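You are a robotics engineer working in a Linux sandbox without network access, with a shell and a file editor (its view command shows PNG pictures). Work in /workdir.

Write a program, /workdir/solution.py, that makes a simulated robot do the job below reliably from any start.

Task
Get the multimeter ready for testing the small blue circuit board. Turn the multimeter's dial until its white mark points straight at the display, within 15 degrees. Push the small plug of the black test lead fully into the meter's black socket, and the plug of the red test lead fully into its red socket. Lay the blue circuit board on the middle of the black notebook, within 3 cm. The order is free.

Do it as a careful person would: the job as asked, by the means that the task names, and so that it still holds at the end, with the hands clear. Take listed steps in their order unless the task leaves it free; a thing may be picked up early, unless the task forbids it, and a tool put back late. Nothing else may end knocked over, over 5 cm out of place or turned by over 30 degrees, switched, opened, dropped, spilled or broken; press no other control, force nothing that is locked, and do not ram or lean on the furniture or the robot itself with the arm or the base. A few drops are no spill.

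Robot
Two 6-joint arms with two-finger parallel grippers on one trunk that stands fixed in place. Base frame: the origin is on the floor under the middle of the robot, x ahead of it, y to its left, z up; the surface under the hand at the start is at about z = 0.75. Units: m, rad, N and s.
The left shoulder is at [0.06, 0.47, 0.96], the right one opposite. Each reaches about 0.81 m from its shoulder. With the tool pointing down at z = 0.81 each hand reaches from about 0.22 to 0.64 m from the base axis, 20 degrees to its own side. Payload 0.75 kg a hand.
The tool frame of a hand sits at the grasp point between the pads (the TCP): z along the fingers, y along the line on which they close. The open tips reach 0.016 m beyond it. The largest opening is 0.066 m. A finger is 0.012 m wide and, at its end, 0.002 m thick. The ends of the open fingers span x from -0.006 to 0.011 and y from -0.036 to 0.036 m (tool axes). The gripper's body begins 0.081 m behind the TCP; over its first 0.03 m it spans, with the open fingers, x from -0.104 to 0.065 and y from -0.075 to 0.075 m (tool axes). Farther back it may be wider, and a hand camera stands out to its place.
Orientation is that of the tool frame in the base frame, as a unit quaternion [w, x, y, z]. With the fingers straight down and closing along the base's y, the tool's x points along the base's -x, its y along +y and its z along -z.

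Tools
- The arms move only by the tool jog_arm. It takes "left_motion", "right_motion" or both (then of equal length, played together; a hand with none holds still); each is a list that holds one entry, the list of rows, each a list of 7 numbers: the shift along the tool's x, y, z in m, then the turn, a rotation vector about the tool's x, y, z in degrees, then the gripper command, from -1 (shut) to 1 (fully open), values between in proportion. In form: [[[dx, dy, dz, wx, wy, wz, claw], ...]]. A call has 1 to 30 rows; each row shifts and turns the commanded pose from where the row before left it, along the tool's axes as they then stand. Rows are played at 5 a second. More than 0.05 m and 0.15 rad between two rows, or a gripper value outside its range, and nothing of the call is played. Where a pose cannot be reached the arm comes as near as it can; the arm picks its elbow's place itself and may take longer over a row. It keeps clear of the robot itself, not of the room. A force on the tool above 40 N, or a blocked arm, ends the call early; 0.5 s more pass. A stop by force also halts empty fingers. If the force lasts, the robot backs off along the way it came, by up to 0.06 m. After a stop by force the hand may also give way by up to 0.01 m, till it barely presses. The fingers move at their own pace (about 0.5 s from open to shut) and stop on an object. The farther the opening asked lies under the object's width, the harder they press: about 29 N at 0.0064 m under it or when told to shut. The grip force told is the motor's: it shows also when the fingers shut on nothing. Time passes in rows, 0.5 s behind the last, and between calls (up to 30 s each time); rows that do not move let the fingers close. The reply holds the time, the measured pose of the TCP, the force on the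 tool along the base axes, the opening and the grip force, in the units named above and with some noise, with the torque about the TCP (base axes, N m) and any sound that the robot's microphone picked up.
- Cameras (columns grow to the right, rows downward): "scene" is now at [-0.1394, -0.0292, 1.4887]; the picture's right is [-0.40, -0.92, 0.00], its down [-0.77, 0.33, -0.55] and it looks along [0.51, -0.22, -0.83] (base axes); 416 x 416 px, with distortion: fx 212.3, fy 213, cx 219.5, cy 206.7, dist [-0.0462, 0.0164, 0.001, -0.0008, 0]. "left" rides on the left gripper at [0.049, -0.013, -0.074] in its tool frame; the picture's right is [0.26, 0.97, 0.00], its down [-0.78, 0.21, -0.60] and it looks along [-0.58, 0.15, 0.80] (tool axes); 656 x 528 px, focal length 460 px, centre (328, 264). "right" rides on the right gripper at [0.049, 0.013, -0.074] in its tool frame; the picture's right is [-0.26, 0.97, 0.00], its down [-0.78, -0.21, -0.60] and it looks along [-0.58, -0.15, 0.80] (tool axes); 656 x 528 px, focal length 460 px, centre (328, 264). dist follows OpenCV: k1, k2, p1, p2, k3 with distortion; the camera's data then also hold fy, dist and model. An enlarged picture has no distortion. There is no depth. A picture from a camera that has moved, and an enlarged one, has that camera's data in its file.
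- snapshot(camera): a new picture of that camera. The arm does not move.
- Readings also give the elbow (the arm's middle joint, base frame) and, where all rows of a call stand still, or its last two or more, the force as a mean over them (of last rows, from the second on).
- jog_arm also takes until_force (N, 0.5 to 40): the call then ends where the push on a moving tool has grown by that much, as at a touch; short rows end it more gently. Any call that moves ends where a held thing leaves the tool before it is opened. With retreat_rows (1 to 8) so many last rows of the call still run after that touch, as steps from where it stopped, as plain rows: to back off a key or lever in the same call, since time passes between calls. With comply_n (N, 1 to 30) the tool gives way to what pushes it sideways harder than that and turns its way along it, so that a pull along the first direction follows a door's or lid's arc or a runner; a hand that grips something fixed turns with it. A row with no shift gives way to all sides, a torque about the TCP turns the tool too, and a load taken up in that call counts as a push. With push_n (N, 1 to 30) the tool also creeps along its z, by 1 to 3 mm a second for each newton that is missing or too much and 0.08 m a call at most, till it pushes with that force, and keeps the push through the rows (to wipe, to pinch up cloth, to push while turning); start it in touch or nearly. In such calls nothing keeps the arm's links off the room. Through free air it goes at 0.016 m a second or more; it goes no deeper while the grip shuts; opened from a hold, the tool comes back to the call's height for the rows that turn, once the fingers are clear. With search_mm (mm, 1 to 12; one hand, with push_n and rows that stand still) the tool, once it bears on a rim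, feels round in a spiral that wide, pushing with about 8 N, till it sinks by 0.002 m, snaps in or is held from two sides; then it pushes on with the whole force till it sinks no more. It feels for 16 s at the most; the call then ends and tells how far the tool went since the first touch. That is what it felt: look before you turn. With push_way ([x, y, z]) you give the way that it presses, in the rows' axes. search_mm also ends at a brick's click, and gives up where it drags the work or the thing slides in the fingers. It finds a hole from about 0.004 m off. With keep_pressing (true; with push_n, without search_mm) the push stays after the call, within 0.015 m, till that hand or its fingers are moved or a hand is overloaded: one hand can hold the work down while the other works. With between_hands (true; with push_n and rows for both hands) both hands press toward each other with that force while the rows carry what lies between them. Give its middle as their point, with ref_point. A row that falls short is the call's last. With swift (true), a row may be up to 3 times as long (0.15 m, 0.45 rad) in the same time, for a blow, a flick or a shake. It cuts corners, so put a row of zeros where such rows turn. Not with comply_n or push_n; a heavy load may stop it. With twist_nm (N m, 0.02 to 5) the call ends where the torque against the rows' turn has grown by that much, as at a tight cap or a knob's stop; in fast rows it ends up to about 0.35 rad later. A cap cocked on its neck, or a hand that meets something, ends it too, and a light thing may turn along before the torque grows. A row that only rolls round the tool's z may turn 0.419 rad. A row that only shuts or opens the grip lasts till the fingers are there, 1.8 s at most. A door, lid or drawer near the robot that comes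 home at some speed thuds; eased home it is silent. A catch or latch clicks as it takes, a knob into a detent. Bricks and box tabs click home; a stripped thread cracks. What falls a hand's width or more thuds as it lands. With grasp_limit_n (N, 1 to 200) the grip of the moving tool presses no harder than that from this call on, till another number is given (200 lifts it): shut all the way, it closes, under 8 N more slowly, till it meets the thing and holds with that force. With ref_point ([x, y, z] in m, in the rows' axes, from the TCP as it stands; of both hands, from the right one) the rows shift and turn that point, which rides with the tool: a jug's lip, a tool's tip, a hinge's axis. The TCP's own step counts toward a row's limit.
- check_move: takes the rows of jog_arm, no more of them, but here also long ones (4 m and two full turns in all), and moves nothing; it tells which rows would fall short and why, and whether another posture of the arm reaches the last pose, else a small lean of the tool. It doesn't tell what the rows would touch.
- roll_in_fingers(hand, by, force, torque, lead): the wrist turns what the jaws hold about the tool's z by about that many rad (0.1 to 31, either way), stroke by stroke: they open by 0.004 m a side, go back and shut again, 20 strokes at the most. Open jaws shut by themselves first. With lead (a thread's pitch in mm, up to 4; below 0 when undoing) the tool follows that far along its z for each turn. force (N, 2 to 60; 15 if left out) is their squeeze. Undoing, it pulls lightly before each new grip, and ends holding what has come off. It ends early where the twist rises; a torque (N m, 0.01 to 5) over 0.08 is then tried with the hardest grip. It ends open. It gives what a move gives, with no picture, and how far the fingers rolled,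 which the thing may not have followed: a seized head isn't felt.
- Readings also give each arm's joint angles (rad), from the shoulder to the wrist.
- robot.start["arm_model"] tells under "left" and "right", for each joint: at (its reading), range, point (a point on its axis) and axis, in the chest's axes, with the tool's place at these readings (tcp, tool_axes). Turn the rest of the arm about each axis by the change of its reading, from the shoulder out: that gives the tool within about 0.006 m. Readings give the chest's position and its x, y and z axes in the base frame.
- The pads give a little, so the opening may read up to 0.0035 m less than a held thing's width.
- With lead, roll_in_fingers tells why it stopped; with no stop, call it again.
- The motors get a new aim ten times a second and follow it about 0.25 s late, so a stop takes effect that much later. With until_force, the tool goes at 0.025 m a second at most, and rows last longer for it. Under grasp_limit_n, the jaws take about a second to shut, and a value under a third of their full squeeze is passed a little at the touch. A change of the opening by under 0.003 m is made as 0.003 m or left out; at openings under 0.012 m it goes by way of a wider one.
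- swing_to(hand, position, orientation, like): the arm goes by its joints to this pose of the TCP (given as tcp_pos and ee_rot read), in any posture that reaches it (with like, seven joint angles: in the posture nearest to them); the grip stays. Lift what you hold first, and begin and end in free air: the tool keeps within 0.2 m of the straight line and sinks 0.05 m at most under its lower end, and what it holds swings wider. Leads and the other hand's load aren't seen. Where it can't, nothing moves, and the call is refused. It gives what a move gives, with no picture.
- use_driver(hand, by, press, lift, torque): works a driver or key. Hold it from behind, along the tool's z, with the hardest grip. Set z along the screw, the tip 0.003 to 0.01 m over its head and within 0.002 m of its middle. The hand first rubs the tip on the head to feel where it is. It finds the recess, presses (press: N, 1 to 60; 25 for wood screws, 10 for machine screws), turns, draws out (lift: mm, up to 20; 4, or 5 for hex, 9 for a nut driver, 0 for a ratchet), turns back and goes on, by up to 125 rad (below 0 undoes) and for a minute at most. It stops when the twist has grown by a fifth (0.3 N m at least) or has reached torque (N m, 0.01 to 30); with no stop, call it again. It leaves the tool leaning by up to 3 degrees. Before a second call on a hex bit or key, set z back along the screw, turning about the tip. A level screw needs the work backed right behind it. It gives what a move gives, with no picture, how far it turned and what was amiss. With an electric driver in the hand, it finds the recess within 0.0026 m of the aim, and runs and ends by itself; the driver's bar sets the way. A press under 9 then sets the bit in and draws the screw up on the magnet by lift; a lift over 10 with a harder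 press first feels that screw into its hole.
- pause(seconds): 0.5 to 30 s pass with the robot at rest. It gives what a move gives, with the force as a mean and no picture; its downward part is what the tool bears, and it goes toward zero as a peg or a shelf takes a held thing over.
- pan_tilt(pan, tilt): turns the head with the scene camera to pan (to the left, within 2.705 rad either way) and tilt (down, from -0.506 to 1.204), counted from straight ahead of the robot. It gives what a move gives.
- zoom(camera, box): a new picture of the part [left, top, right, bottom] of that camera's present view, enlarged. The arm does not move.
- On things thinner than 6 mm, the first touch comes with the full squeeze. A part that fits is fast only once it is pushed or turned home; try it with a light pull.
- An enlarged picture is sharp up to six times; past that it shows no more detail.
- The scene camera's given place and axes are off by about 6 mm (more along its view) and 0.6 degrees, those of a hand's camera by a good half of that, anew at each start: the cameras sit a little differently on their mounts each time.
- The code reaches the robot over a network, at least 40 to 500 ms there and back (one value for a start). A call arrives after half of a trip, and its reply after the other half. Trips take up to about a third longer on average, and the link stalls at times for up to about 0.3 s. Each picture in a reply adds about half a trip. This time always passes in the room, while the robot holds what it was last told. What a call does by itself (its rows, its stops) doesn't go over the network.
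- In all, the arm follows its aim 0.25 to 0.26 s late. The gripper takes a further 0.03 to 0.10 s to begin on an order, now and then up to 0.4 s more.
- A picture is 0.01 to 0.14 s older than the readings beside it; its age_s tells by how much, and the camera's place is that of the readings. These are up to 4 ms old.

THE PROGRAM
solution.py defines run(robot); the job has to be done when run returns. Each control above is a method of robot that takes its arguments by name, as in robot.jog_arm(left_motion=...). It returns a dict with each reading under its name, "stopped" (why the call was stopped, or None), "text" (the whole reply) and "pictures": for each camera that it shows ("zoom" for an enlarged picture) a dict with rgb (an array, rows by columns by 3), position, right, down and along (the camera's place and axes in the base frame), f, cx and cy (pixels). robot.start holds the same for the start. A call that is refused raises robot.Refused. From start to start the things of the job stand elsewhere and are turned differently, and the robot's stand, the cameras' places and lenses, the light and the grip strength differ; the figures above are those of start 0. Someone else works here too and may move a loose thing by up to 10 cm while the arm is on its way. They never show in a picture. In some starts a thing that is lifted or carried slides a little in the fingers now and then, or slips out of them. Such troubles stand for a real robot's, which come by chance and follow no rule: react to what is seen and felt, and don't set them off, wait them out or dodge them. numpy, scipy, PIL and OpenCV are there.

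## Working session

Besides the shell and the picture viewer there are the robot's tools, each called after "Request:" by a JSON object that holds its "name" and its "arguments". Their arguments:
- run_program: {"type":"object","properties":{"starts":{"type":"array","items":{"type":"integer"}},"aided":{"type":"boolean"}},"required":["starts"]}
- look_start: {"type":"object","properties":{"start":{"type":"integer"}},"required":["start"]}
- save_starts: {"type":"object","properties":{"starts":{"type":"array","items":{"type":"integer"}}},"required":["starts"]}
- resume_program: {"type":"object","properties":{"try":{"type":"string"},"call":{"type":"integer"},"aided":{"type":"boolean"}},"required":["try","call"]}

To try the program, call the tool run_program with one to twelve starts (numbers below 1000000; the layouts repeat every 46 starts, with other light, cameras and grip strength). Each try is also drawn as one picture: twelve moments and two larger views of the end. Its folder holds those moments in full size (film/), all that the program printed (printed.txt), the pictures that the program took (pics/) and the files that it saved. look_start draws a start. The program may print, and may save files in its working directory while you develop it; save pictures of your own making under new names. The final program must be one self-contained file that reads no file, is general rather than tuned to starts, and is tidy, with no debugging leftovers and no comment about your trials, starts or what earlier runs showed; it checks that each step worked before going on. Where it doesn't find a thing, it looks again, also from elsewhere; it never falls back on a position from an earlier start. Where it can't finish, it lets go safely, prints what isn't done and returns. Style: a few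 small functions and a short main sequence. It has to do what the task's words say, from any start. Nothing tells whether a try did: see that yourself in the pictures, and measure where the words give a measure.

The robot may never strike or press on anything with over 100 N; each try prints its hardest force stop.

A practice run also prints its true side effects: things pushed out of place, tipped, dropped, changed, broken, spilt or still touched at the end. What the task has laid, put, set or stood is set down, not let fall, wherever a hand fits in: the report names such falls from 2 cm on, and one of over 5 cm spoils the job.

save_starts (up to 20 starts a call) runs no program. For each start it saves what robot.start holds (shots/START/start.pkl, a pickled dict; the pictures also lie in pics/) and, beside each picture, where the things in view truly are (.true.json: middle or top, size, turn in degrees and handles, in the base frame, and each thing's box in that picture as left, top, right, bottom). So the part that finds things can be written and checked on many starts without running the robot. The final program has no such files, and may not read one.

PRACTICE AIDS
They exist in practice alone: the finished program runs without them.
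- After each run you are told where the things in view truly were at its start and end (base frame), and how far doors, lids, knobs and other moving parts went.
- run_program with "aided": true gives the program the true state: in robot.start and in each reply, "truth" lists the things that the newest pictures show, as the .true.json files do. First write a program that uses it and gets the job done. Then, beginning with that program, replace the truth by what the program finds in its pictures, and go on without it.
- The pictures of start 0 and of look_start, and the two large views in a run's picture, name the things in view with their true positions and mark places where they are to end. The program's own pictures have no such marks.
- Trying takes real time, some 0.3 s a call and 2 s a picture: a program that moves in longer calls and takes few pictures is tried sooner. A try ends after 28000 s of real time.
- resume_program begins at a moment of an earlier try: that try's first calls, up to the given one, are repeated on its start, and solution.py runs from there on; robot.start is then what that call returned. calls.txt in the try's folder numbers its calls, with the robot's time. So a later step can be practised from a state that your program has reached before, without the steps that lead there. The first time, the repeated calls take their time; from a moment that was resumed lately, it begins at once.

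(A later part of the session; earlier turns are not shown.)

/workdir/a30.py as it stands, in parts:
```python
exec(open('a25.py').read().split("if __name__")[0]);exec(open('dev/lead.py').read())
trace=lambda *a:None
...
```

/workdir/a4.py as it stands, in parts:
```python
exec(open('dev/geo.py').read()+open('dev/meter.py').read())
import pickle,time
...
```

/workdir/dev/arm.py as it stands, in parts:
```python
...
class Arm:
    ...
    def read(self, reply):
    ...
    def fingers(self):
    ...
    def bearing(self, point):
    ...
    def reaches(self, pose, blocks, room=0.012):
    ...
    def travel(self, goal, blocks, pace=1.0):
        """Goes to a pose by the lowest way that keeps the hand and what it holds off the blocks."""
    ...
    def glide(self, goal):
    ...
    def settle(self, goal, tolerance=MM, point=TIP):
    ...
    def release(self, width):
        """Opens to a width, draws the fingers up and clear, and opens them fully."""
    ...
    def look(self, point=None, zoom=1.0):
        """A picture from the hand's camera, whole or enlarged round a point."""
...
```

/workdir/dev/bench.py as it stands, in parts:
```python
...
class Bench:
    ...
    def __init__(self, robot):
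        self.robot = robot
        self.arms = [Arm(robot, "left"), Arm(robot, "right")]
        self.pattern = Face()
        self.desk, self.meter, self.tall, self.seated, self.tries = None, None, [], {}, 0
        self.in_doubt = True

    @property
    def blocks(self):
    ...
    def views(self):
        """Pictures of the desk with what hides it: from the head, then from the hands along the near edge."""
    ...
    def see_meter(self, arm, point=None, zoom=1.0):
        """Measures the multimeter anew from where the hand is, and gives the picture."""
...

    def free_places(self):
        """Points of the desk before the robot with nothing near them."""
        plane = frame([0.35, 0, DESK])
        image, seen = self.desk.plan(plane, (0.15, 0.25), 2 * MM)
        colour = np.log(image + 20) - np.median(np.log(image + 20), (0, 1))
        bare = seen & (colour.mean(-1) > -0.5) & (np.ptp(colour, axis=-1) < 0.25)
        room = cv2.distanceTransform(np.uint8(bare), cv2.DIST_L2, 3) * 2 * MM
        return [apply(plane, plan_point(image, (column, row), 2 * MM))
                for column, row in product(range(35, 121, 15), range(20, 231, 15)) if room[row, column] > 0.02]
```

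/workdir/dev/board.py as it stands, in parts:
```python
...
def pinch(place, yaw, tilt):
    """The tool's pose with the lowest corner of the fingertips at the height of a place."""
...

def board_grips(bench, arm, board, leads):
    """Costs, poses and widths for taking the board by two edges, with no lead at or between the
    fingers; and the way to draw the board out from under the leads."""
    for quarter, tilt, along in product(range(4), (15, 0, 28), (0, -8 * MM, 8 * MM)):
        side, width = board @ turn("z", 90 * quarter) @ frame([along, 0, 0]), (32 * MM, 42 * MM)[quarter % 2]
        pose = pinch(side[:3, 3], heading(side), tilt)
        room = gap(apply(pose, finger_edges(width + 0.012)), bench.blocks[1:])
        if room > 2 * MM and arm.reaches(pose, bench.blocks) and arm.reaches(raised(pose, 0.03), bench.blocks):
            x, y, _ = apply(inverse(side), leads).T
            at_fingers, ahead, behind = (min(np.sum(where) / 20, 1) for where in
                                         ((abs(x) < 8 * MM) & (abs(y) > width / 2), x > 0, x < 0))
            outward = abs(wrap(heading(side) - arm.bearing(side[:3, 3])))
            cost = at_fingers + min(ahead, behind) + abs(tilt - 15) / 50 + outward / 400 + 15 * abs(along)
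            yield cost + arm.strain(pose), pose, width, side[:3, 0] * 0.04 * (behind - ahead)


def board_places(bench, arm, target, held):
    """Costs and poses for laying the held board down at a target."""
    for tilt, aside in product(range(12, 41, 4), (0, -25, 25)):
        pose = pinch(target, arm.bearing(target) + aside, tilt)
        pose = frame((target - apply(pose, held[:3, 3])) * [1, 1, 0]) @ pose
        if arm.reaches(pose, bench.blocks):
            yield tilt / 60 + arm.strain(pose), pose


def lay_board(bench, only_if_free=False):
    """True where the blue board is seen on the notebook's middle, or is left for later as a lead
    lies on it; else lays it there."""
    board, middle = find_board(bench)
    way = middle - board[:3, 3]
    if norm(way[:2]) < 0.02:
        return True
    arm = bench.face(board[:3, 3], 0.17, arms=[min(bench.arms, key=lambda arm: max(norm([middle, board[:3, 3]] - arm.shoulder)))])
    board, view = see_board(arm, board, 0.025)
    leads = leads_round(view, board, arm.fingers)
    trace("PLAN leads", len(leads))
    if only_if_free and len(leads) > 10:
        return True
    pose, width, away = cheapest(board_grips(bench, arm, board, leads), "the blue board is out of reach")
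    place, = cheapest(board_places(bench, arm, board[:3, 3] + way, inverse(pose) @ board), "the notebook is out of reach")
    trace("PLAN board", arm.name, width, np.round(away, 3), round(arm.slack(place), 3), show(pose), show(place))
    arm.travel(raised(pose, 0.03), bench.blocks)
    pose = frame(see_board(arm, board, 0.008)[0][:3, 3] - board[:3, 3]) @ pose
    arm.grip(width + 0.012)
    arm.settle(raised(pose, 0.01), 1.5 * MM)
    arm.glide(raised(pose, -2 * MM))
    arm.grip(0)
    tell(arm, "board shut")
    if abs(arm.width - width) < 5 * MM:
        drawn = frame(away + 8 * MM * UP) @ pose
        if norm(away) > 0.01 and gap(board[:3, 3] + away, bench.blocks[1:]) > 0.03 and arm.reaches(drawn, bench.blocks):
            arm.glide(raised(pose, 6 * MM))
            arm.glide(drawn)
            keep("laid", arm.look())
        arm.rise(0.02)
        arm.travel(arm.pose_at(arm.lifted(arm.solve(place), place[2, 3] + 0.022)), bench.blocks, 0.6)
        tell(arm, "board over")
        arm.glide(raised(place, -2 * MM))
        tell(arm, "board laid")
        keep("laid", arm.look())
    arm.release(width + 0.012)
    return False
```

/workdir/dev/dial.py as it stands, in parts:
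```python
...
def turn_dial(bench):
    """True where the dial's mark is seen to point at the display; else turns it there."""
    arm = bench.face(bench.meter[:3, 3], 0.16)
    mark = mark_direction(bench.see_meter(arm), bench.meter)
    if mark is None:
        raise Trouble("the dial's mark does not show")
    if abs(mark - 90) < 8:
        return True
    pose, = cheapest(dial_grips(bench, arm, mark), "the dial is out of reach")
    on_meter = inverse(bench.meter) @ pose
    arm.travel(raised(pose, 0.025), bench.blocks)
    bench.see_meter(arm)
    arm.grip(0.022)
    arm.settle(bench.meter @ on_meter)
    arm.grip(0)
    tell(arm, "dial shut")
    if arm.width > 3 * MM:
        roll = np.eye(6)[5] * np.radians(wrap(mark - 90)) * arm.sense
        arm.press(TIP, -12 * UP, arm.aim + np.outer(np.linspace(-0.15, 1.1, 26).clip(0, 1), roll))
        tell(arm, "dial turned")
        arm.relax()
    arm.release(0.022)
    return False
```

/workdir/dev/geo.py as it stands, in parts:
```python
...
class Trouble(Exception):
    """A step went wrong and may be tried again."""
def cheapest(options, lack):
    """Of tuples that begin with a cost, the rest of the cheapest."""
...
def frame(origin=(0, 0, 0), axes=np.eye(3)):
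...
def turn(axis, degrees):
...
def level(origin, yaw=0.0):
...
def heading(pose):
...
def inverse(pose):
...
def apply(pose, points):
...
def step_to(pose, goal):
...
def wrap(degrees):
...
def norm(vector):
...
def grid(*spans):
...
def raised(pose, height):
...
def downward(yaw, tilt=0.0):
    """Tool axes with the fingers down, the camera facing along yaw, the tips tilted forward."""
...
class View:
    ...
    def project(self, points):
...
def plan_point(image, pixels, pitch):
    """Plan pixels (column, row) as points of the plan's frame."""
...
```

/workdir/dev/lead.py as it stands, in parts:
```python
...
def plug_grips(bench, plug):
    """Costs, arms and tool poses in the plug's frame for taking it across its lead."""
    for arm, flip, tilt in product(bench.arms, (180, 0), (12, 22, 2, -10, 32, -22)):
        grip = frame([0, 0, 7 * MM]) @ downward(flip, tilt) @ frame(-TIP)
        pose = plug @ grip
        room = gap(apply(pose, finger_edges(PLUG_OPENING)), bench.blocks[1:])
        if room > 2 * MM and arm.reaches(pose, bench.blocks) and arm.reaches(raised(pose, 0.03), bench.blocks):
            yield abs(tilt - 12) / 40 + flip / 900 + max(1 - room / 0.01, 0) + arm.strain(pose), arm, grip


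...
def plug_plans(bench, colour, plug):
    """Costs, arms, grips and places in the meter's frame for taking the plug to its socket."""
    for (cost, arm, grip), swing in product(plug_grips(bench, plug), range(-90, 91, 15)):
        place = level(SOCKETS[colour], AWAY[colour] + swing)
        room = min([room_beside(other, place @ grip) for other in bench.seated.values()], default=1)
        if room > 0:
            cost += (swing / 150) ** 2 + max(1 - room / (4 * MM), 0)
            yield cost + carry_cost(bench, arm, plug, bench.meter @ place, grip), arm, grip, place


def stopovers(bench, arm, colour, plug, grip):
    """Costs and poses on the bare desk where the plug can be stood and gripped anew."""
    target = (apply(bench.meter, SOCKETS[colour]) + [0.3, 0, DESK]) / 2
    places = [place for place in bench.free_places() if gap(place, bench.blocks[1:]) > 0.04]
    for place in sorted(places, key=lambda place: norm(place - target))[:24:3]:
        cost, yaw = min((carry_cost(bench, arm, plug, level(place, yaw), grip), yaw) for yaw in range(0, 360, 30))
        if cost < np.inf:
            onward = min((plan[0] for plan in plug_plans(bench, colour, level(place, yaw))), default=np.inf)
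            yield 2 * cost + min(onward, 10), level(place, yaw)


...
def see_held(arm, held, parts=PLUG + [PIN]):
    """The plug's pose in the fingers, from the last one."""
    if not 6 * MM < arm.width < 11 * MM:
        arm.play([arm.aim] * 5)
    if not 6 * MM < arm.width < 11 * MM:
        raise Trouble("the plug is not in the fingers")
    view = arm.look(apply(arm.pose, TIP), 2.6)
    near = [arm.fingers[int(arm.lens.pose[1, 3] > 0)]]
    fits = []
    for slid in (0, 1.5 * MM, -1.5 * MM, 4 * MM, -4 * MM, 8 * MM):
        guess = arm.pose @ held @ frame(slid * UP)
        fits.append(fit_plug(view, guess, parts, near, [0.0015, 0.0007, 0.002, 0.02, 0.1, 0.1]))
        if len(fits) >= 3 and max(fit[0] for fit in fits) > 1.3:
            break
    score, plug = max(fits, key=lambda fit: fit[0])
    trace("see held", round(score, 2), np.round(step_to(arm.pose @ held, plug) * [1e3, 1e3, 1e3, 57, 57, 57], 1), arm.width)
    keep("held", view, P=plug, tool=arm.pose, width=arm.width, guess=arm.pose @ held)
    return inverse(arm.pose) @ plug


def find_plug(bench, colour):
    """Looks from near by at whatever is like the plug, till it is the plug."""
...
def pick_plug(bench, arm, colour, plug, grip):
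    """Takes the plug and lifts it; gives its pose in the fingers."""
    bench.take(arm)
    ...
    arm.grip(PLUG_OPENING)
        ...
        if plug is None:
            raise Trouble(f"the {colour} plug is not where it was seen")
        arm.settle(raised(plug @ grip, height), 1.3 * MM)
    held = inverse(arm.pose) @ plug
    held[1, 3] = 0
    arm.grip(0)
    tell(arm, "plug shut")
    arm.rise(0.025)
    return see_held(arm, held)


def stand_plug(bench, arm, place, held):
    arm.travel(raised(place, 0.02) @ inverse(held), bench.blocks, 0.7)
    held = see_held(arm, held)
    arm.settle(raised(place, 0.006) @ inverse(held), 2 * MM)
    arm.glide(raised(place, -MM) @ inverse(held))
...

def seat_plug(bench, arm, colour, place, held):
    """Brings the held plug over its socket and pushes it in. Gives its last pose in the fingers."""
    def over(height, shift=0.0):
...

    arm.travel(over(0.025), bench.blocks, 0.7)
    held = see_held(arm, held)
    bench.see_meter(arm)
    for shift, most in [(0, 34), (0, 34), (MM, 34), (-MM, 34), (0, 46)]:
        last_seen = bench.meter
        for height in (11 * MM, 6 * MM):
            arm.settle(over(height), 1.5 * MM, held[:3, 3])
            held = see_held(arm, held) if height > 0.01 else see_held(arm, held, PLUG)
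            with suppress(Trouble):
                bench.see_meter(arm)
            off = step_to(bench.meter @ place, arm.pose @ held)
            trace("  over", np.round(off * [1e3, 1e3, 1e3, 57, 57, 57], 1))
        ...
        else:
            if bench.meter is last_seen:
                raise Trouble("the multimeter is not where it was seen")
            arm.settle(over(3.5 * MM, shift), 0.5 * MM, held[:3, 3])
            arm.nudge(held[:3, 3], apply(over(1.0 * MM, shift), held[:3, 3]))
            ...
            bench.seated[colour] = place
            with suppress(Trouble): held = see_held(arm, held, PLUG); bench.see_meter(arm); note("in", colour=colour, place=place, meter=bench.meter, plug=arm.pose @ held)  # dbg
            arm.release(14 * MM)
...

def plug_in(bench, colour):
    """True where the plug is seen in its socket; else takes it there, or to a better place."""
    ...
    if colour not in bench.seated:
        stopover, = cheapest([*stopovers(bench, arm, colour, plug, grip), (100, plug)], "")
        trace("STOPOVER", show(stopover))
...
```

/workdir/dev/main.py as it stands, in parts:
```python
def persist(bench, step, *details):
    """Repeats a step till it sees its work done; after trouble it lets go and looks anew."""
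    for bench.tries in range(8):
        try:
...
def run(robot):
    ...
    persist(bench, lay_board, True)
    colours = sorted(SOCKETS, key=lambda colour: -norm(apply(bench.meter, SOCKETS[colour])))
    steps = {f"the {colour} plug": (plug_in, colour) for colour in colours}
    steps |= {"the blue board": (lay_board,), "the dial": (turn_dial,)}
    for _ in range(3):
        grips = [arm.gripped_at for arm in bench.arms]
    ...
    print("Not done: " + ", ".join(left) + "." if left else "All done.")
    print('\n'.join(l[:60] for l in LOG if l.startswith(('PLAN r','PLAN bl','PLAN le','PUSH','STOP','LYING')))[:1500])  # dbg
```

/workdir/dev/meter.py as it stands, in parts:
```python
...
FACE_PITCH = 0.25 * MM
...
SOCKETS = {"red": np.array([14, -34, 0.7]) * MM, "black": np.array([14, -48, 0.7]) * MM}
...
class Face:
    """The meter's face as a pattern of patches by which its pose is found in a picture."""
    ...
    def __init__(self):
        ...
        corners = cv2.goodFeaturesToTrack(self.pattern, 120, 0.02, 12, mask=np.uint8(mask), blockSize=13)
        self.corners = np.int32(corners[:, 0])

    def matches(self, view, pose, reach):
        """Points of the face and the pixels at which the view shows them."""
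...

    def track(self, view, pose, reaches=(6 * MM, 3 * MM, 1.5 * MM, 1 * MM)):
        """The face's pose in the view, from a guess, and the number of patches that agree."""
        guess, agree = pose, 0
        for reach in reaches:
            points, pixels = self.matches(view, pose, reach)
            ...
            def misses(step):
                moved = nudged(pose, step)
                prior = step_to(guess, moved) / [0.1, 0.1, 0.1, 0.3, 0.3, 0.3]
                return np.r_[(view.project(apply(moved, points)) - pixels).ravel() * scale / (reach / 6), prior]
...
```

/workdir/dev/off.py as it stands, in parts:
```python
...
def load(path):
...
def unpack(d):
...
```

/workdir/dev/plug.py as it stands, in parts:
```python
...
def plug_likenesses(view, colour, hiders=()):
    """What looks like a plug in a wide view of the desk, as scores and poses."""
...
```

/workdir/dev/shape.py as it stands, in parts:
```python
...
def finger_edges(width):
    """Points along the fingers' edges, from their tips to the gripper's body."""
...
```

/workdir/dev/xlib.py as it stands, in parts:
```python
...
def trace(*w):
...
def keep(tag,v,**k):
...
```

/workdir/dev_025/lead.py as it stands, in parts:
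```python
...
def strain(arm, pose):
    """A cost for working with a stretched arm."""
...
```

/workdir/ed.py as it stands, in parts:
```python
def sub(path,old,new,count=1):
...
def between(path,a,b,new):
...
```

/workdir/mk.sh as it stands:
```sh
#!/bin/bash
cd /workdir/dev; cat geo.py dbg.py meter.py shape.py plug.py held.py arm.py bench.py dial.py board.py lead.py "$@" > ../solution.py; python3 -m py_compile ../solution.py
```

View /workdir/pics/m.png

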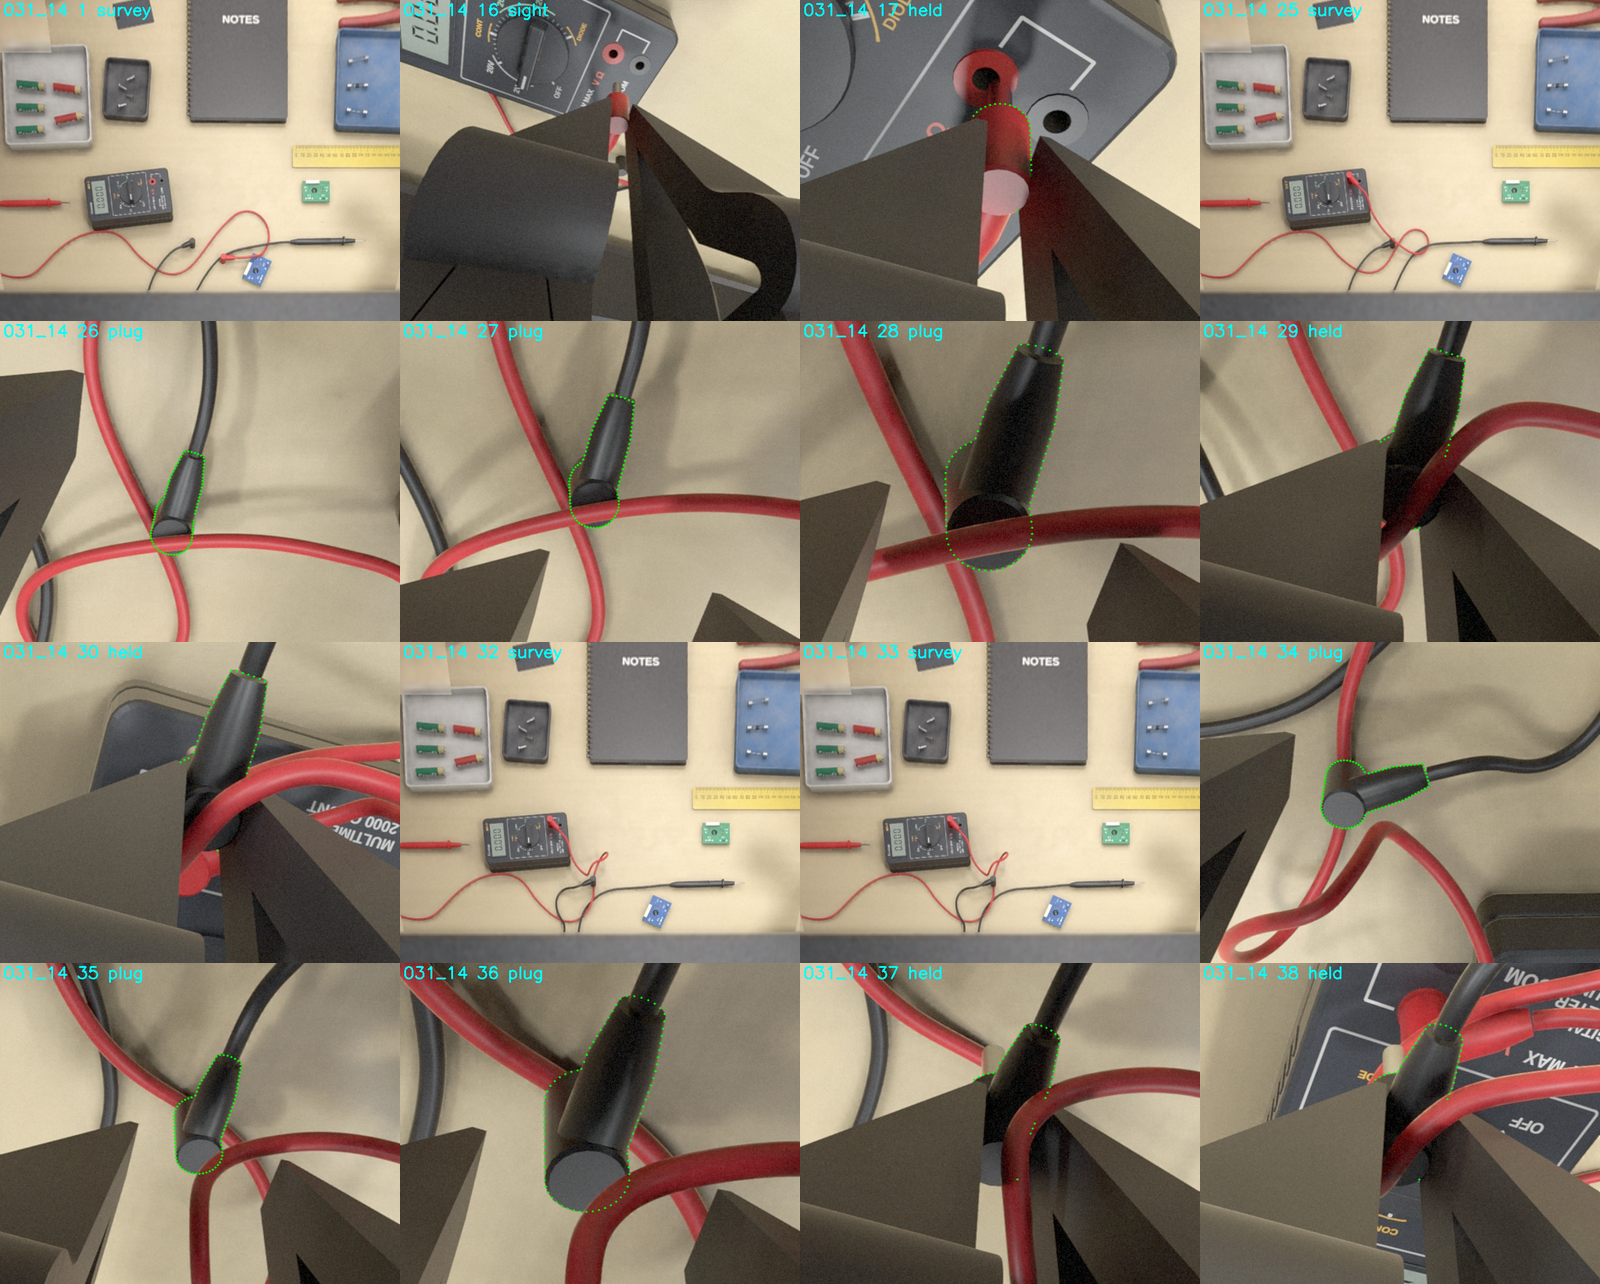

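```bash
cd /workdir; ls shots | tr '\n' ' '; python3 - <<'E'
import json,glob,numpy as np
S=np.array([[0.06,0.47],[0.06,-0.47]])
for n in sorted(int(x.split('/')[1]) for x in glob.glob('shots/*')):
    T={}
    for f in glob.glob(f'shots/{n}/pics/*.true.json'):
        j=json.load(open(f));j=j if isinstance(j,list) else j.get('things',j)
        for t in j:
            c=t.get('centre') or t.get('middle')
            if c: T.setdefault(t['name'],set()).add((tuple(c),t.get('yaw')))
    def d(name): return [(c[:2],y,round(float(np.linalg.norm(S-c[:2],axis=1).min()),3)) for c,y in T.get(name,[])]
    print(n,'NB',d('notebook'),'M',d('multimeter'),'leadz',[c[2] for c,y in T.get('test lead',[])],'P',[c[:2] for c,y in T.get('test lead plug',[])])
E
```

```text
0 1 10 11 12 13 14 15 16 17 18 19 2 3 4 5 6 7 8 9 0 NB [((0.59, -0.138), -90.0, 0.625)] M [((0.353, -0.048), -95.0, 0.514)] leadz [0.743, 0.753] P []
1 NB [((0.583, -0.048), -89.0, 0.672)] M [((0.417, 0.069), 4.0, 0.537)] leadz [0.752] P [(0.38, -0.029)]
2 NB [((0.603, -0.176), -180.0, 0.617)] M [((0.37, -0.05), -90.0, 0.522)] leadz [0.754, 0.752] P []
3 NB [((0.56, -0.13), -90.0, 0.605)] M [((0.276, -0.019), 95.0, 0.5)] leadz [0.758, 0.753] P [(0.408, -0.117)]
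4 NB [((0.609, -0.122), 10.0, 0.65)] M [((0.297, 0.042), -83.0, 0.489)] leadz [0.752] P [(0.408, -0.195), (0.445, 0.1)]
5 NB [((0.627, -0.116), -112.0, 0.668)] M [((0.416, -0.017), -20.0, 0.576)] leadz [0.75, 0.743] P [(0.361, -0.161), (0.284, 0.18)]
6 NB [((0.52, 0.014), -92.0, 0.648)] M [((0.308, 0.132), -29.0, 0.419)] leadz [0.754] P []
7 NB [((0.561, -0.112), 84.0, 0.616)] M [((0.36, -0.011), 96.0, 0.548)] leadz [0.754] P []
8 NB [((0.574, 0.005), 92.0, 0.693)] M [((0.348, 0.067), 82.0, 0.495)] leadz [0.752, 0.741] P [(0.384, -0.009)]
9 NB [((0.59, -0.097), -78.0, 0.648)] M [((0.385, 0.041), 168.0, 0.538)] leadz [0.752] P []
10 NB [((0.647, -0.083), -91.0, 0.703)] M [((0.428, -0.008), 91.0, 0.591)] leadz [0.73, 0.754] P []
11 NB [((0.563, -0.056), 89.0, 0.651)] M [((0.348, 0.103), 76.0, 0.467)] leadz [0.753] P []
12 NB [((0.64, -0.118), 94.0, 0.678)] M [((0.442, -0.007), -1.0, 0.6)] leadz [0.753, 0.752] P [(0.391, -0.122), (0.297, 0.095)]
13 NB [((0.626, -0.076), 14.0, 0.69)] M [((0.416, -0.002), 12.0, 0.588)] leadz [0.753, 0.68] P [(0.34, 0.117)]
14 NB [((0.583, -0.069), -90.0, 0.659)] M [((0.351, 0.096), 7.0, 0.474)] leadz [0.752] P []
15 NB [((0.619, -0.065), 1.0, 0.69)] M [((0.391, 0.094), -172.0, 0.501)] leadz [0.723, 0.755] P [(0.39, -0.032)]
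16 NB [((0.632, -0.077), -1.0, 0.694)] M [((0.457, 0.07), -21.0, 0.564)] leadz [0.759, 0.681] P [(0.36, 0.056)]
17 NB [((0.603, -0.114), 174.0, 0.649)] M [((0.377, -0.042), -12.0, 0.533)] leadz [0.748, 0.728] P []
18 NB [((0.579, -0.075), 91.0, 0.652)] M [((0.361, 0.085), 33.0, 0.489)] leadz [0.758] P []
19 NB [((0.593, -0.118), -86.0, 0.639)] M [((0.359, 0.083), 161.0, 0.489)] leadz [0.757] P [(0.383, 0.191)]
```

```bash
cd /workdir; rm -rf dev_031; cp -r dev dev_031; python3 - <<'E'
from ed import *
# meter tracking with a stated spread
sub('dev/meter.py','''    def track(self, view, pose, reaches=(6 * MM, 3 * MM, 1.5 * MM, 1 * MM)):
        """The face's pose in the view, from a guess, and the number of patches that agree."""
        guess, agree = pose, 0
        for reach in reaches:''','''    def track(self, view, pose, spread=(0.1, 0.1, 0.1, 0.3, 0.3, 0.3)):
        """The face's pose in the view, from a guess, and the number of patches that agree."""
        guess, agree = pose, 0
        for reach in np.array([6, 3, 1.5, 1]) * MM:''')
sub('dev/meter.py','step_to(guess, moved) / [0.1, 0.1, 0.1, 0.3, 0.3, 0.3]','step_to(guess, moved) / spread')
sub('dev/meter.py','''        self.corners = np.int32(corners[:, 0])
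''','''        self.corners = np.int32(corners[:, 0])
        self.points = plan_point(self.pattern, self.corners, FACE_PITCH)
''')
sub('dev/bench.py','''    def free_places(self):''','''    def glimpse_meter(self, arm):
        """Corrects the multimeter's pose by what shows of it past the fingers; tells whether enough did."""
        view = arm.look()
        pose, agree = self.pattern.track(view, self.meter, (0.003, 0.003, 0.001, 0.007, 0.007, 0.02))
        trace("glimpse", agree, self.in_sight(arm, arm.pose), np.round(step_to(self.meter, pose) * [1e3, 1e3, 1e3, 57, 57, 57], 1))
        keep("sight", view, T=pose, n=agree, guess=self.meter)
        if agree >= 5:
            self.meter = pose
        return agree >= 5

    def in_sight(self, arm, pose):
        """How many patches of the multimeter the hand's camera would see past shut fingers."""
        pixels = arm.lens.project(apply(inverse(pose) @ self.meter, self.pattern.points))
        aside, down = (pixels - arm.lens.project(TIP)).T
        return np.sum((down < 0.35 * abs(aside) - 25) & (pixels > 12).all(1) & (pixels[:, 0] < arm.lens.size[0] - 12))

    def free_places(self):''')

# dial
sub('dev/dial.py','''    if mark is None:
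        raise Trouble("the dial's mark does not show")
    if abs(mark - 90) < 8:
        return True
''','''    if mark is not None:
        bench.dial_set = abs(mark - 90) < 8
    if bench.dial_set:
        return True
    if mark is None:
        raise Trouble("the dial's mark does not show")
''')
sub('dev/bench.py','''        self.in_doubt = True

    @property''','''        self.in_doubt, self.dial_set = True, False

    @property''')

# board
between('dev/board.py','def board_grips','def lay_board','''def board_grips(bench, arm, board, leads):
    """Costs, poses and openings for taking the board by two edges, with no lead at or between the
    fingers; and the way to draw the board out from under the leads."""
    for quarter, skew, tilt, along in product(range(4), (0, 18, -18, 33, -33), (15, 0, 28, 38), (0, -8 * MM, 8 * MM)):
        side, width = board @ turn("z", 90 * quarter) @ frame([along, 0, 0]), (32 * MM, 42 * MM)[quarter % 2]
        pose, slant = pinch(side[:3, 3], heading(side) + skew, tilt), np.radians(abs(skew))
        opening = width / np.cos(slant) + 0.01 * np.tan(slant) + 0.012
        if opening > OPENING or (skew and along) or gap(apply(pose, finger_edges(opening)), bench.blocks[1:]) < 2 * MM:
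            continue
        if arm.reaches(pose, bench.blocks) and arm.reaches(raised(pose, 0.03), bench.blocks):
            x, y, _ = apply(inverse(side @ turn("z", skew)), leads).T
            at_fingers, ahead, behind = (min(np.sum(where) / 20, 1) for where in
                                         ((abs(x) < 8 * MM) & (abs(y) > width / 2), x > 0, x < 0))
            outward = abs(wrap(heading(side) - arm.bearing(side[:3, 3])))
            cost = at_fingers + min(ahead, behind) + abs(tilt - 15) / 50 + outward / 400 + 15 * abs(along) + slant
            yield cost + arm.strain(pose), pose, opening, side[:3, 0] * 0.04 * (behind - ahead)


def board_places(bench, arm, target, held):
    """Costs and poses for laying the held board down at a target, or a little short of it."""
    for tilt, aside, short in product(range(12, 41, 4), (0, -25, 25), (0, 8 * MM)):
        place = apply(level(target, arm.bearing(target)), [-short, 0, 0])
        pose = pinch(place, arm.bearing(target) + aside, tilt)
        pose = frame((place - apply(pose, held[:3, 3])) * [1, 1, 0]) @ pose
        if arm.reaches(pose, bench.blocks):
            yield tilt / 60 + arm.strain(pose) + 12 * short, pose


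''')
s=open('dev/board.py').read()
s=s.replace('pose, width, away = cheapest','pose, opening, away = cheapest').replace('arm.name, width, np.round','arm.name, round(opening, 3), np.round').replace('width + 0.012)\n    arm.settle','opening)\n    arm.settle').replace('arm.release(width + 0.012)','arm.release(opening)').replace('if abs(arm.width - width) < 5 * MM:','if arm.width > 25 * MM:')
open('dev/board.py','w').write(s)

# plugs
sub('dev/lead.py','grip = frame([0, 0, 7 * MM]) @ downward(flip, tilt) @ frame(-TIP)','grip = pinch(6 * MM * UP, flip, tilt)')
sub('dev/lead.py','''            cost += (swing / 150) ** 2 + max(1 - room / (4 * MM), 0)
''','''            patches = bench.in_sight(arm, bench.meter @ raised(place, 8 * MM) @ grip)
            cost += (swing / 150) ** 2 + max(1 - room / (4 * MM), 0) + max(1 - patches / 20, 0)
''')
sub('dev/lead.py','''    return inverse(arm.pose) @ plug


def find_plug''','''    held = inverse(arm.pose) @ plug
    axis, side = held[:3, 2] * [1, 0, 1] / norm(held[::2, 2][:2]), [0, np.sign(held[1, 1]), 0]
    return frame(held[:3, 3], np.column_stack([np.cross(side, axis), side, axis]))


def find_plug''')
sub('dev/lead.py','arm.settle(raised(plug @ grip, height), 1.3 * MM)','arm.settle(raised(plug @ grip, height), 1.6 * MM)')
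sub('dev/lead.py','''    arm.travel(over(0.025), bench.blocks, 0.7)
    held = see_held(arm, held)
    bench.see_meter(arm)
    for shift, most in [(0, 34), (0, 34), (MM, 34), (-MM, 34), (0, 46)]:
        last_seen = bench.meter
        for height in (11 * MM, 6 * MM):
            arm.settle(over(height), 1.5 * MM, held[:3, 3])
            held = see_held(arm, held) if height > 0.01 else see_held(arm, held, PLUG)
            with suppress(Trouble):
                bench.see_meter(arm)
''','''    arm.travel(*cheapest(lookouts(bench, arm, over(0.028)), "the socket is out of reach"), bench.blocks, 0.7)
    held = see_held(arm, held)
    bench.see_meter(arm)
    arm.glide(over(0.024))
    for shift, most in [(0, 34), (0, 34), (MM, 34), (-MM, 34), (0, 46)]:
        seen = False
        for height in (11 * MM, 6 * MM):
            arm.settle(over(height), 1.5 * MM, held[:3, 3])
            held = see_held(arm, held) if height > 0.01 else see_held(arm, held, PLUG)
            seen |= bench.glimpse_meter(arm)
''')
sub('dev/lead.py','''            if bench.meter is last_seen:
                raise Trouble("the multimeter is not where it was seen")
''','''            trace("BLIND") if not seen else 0
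''')
sub('dev/lead.py','held = see_held(arm, held, PLUG); bench.see_meter(arm); note','held = see_held(arm, held, PLUG); bench.glimpse_meter(arm); note')
sub('dev/lead.py','''def seat_plug(''','''def lookouts(bench, arm, pose):
    """Costs and poses near a given one, and turned like it, from which the multimeter shows well."""
    for shift in grid((-0.045, 0.045, 7), (-0.045, 0.045, 7), (0, 0, 1)):
        if arm.reaches(frame(shift) @ pose, bench.blocks, 0.006):
            yield 4 * norm(shift) + max(1 - bench.in_sight(arm, frame(shift) @ pose) / 32, 0), frame(shift) @ pose


def seat_plug(''')
sub('dev/lead.py','''    held = see_held(arm, held)
    arm.settle(raised(place, 0.006) @ inverse(held), 2 * MM)''','''    held = see_held(arm, held)
    arm.settle(raised(place, 0.006) @ inverse(held), 2 * MM)''')
E
python3 - <<'E'
exec(''.join(open(f'dev/{n}.py').read() for n in ('geo','dbg','meter','shape','plug','held','arm','bench','off')))
# compare predicted patch counts with the counts found in run 031
F=Face();print(len(F.corners))
import glob
out=[]
for run in sorted(glob.glob('runs/031_start*')):
    D=views(run);last=None
    for d in D:
        if d['tag']=='held': last=d
        if d['tag']=='sight' and last is not None and d['n_']==last['n_']+1:
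            v=unpack(d);px=v.project(apply(d['T'],F.points));tip=v.project(apply(last['tool'],TIP));a,dn=(px-tip).T
            out.append((int(np.sum((dn<0.35*abs(a)-25)&(px>12).all(1)&(px[:,0]<644))),int(d['n'])))
print(sorted(out))
E
```

```text
54
[(3, 7), (4, 0), (7, 4), (8, 7), (11, 10), (12, 10), (12, 12), (13, 13), (14, 0), (16, 21), (18, 16), (18, 25), (19, 8), (19, 19), (19, 20), (21, 16), (21, 21), (22, 22), (22, 26), (23, 18), (24, 21), (25, 16), (25, 25), (26, 18), (26, 24), (26, 28), (27, 22), (27, 23), (27, 25), (28, 21), (28, 23), (28, 23), (28, 24), (28, 25), (28, 25), (28, 26), (28, 31), (29, 18), (29, 18), (29, 22), (29, 25), (29, 27), (29, 29), (30, 22), (30, 25), (30, 25), (30, 28), (31, 22), (32, 12), (32, 20), (32, 24), (32, 25), (32, 25), (32, 26), (32, 29), (33, 29), (34, 30), (36, 29), (37, 28), (37, 34), (40, 37), (42, 34)]
```

```bash
cd /workdir; python3 - <<'E'
from ed import *
sub('dev/lead.py','norm(held[::2, 2][:2])','norm(held[::2, 2])')
sub('dev/lead.py','''def stopovers(bench, arm, colour, plug, grip):
    """Costs and poses on the bare desk where the plug can be stood and gripped anew."""
''','''def stopovers(bench, arm, colour, held):
    """Costs and poses on the bare desk where the held plug can be stood and gripped anew."""
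    plug, grip = arm.gripped_at @ held, inverse(held)
''')
sub('dev/lead.py','stopovers(bench, arm, colour, plug, grip), (100','stopovers(bench, arm, colour, held), (100')
sub('dev/lead.py','''def plug_in(bench, colour):''','''def way_to_socket(bench, colour):
    _, plug = max(plug_likenesses(bench.desk, colour), key=lambda entry: entry[0], default=(0, frame()))
    return norm(plug[:3, 3] - apply(bench.meter, SOCKETS[colour]))


def plug_in(bench, colour):''')
sub('dev/main.py','colours = sorted(SOCKETS, key=lambda colour: -norm(apply(bench.meter, SOCKETS[colour])))','colours = sorted(SOCKETS, key=lambda colour: way_to_socket(bench, colour))')
sub('dev/main.py','for bench.tries in range(8):','for bench.tries in range(5):')
sub('dev/main.py','for _ in range(3):','for _ in range(2):')
sub('dev/main.py',"('PLAN r','PLAN bl','PLAN le','PUSH','STOP','LYING')))[:1500])","('PLAN r','PLAN bl','PUSH','STOP','LYING','BLIND')))[:900])")
E
./mk.sh xlib.py main.py
```

```text
(no output)
```

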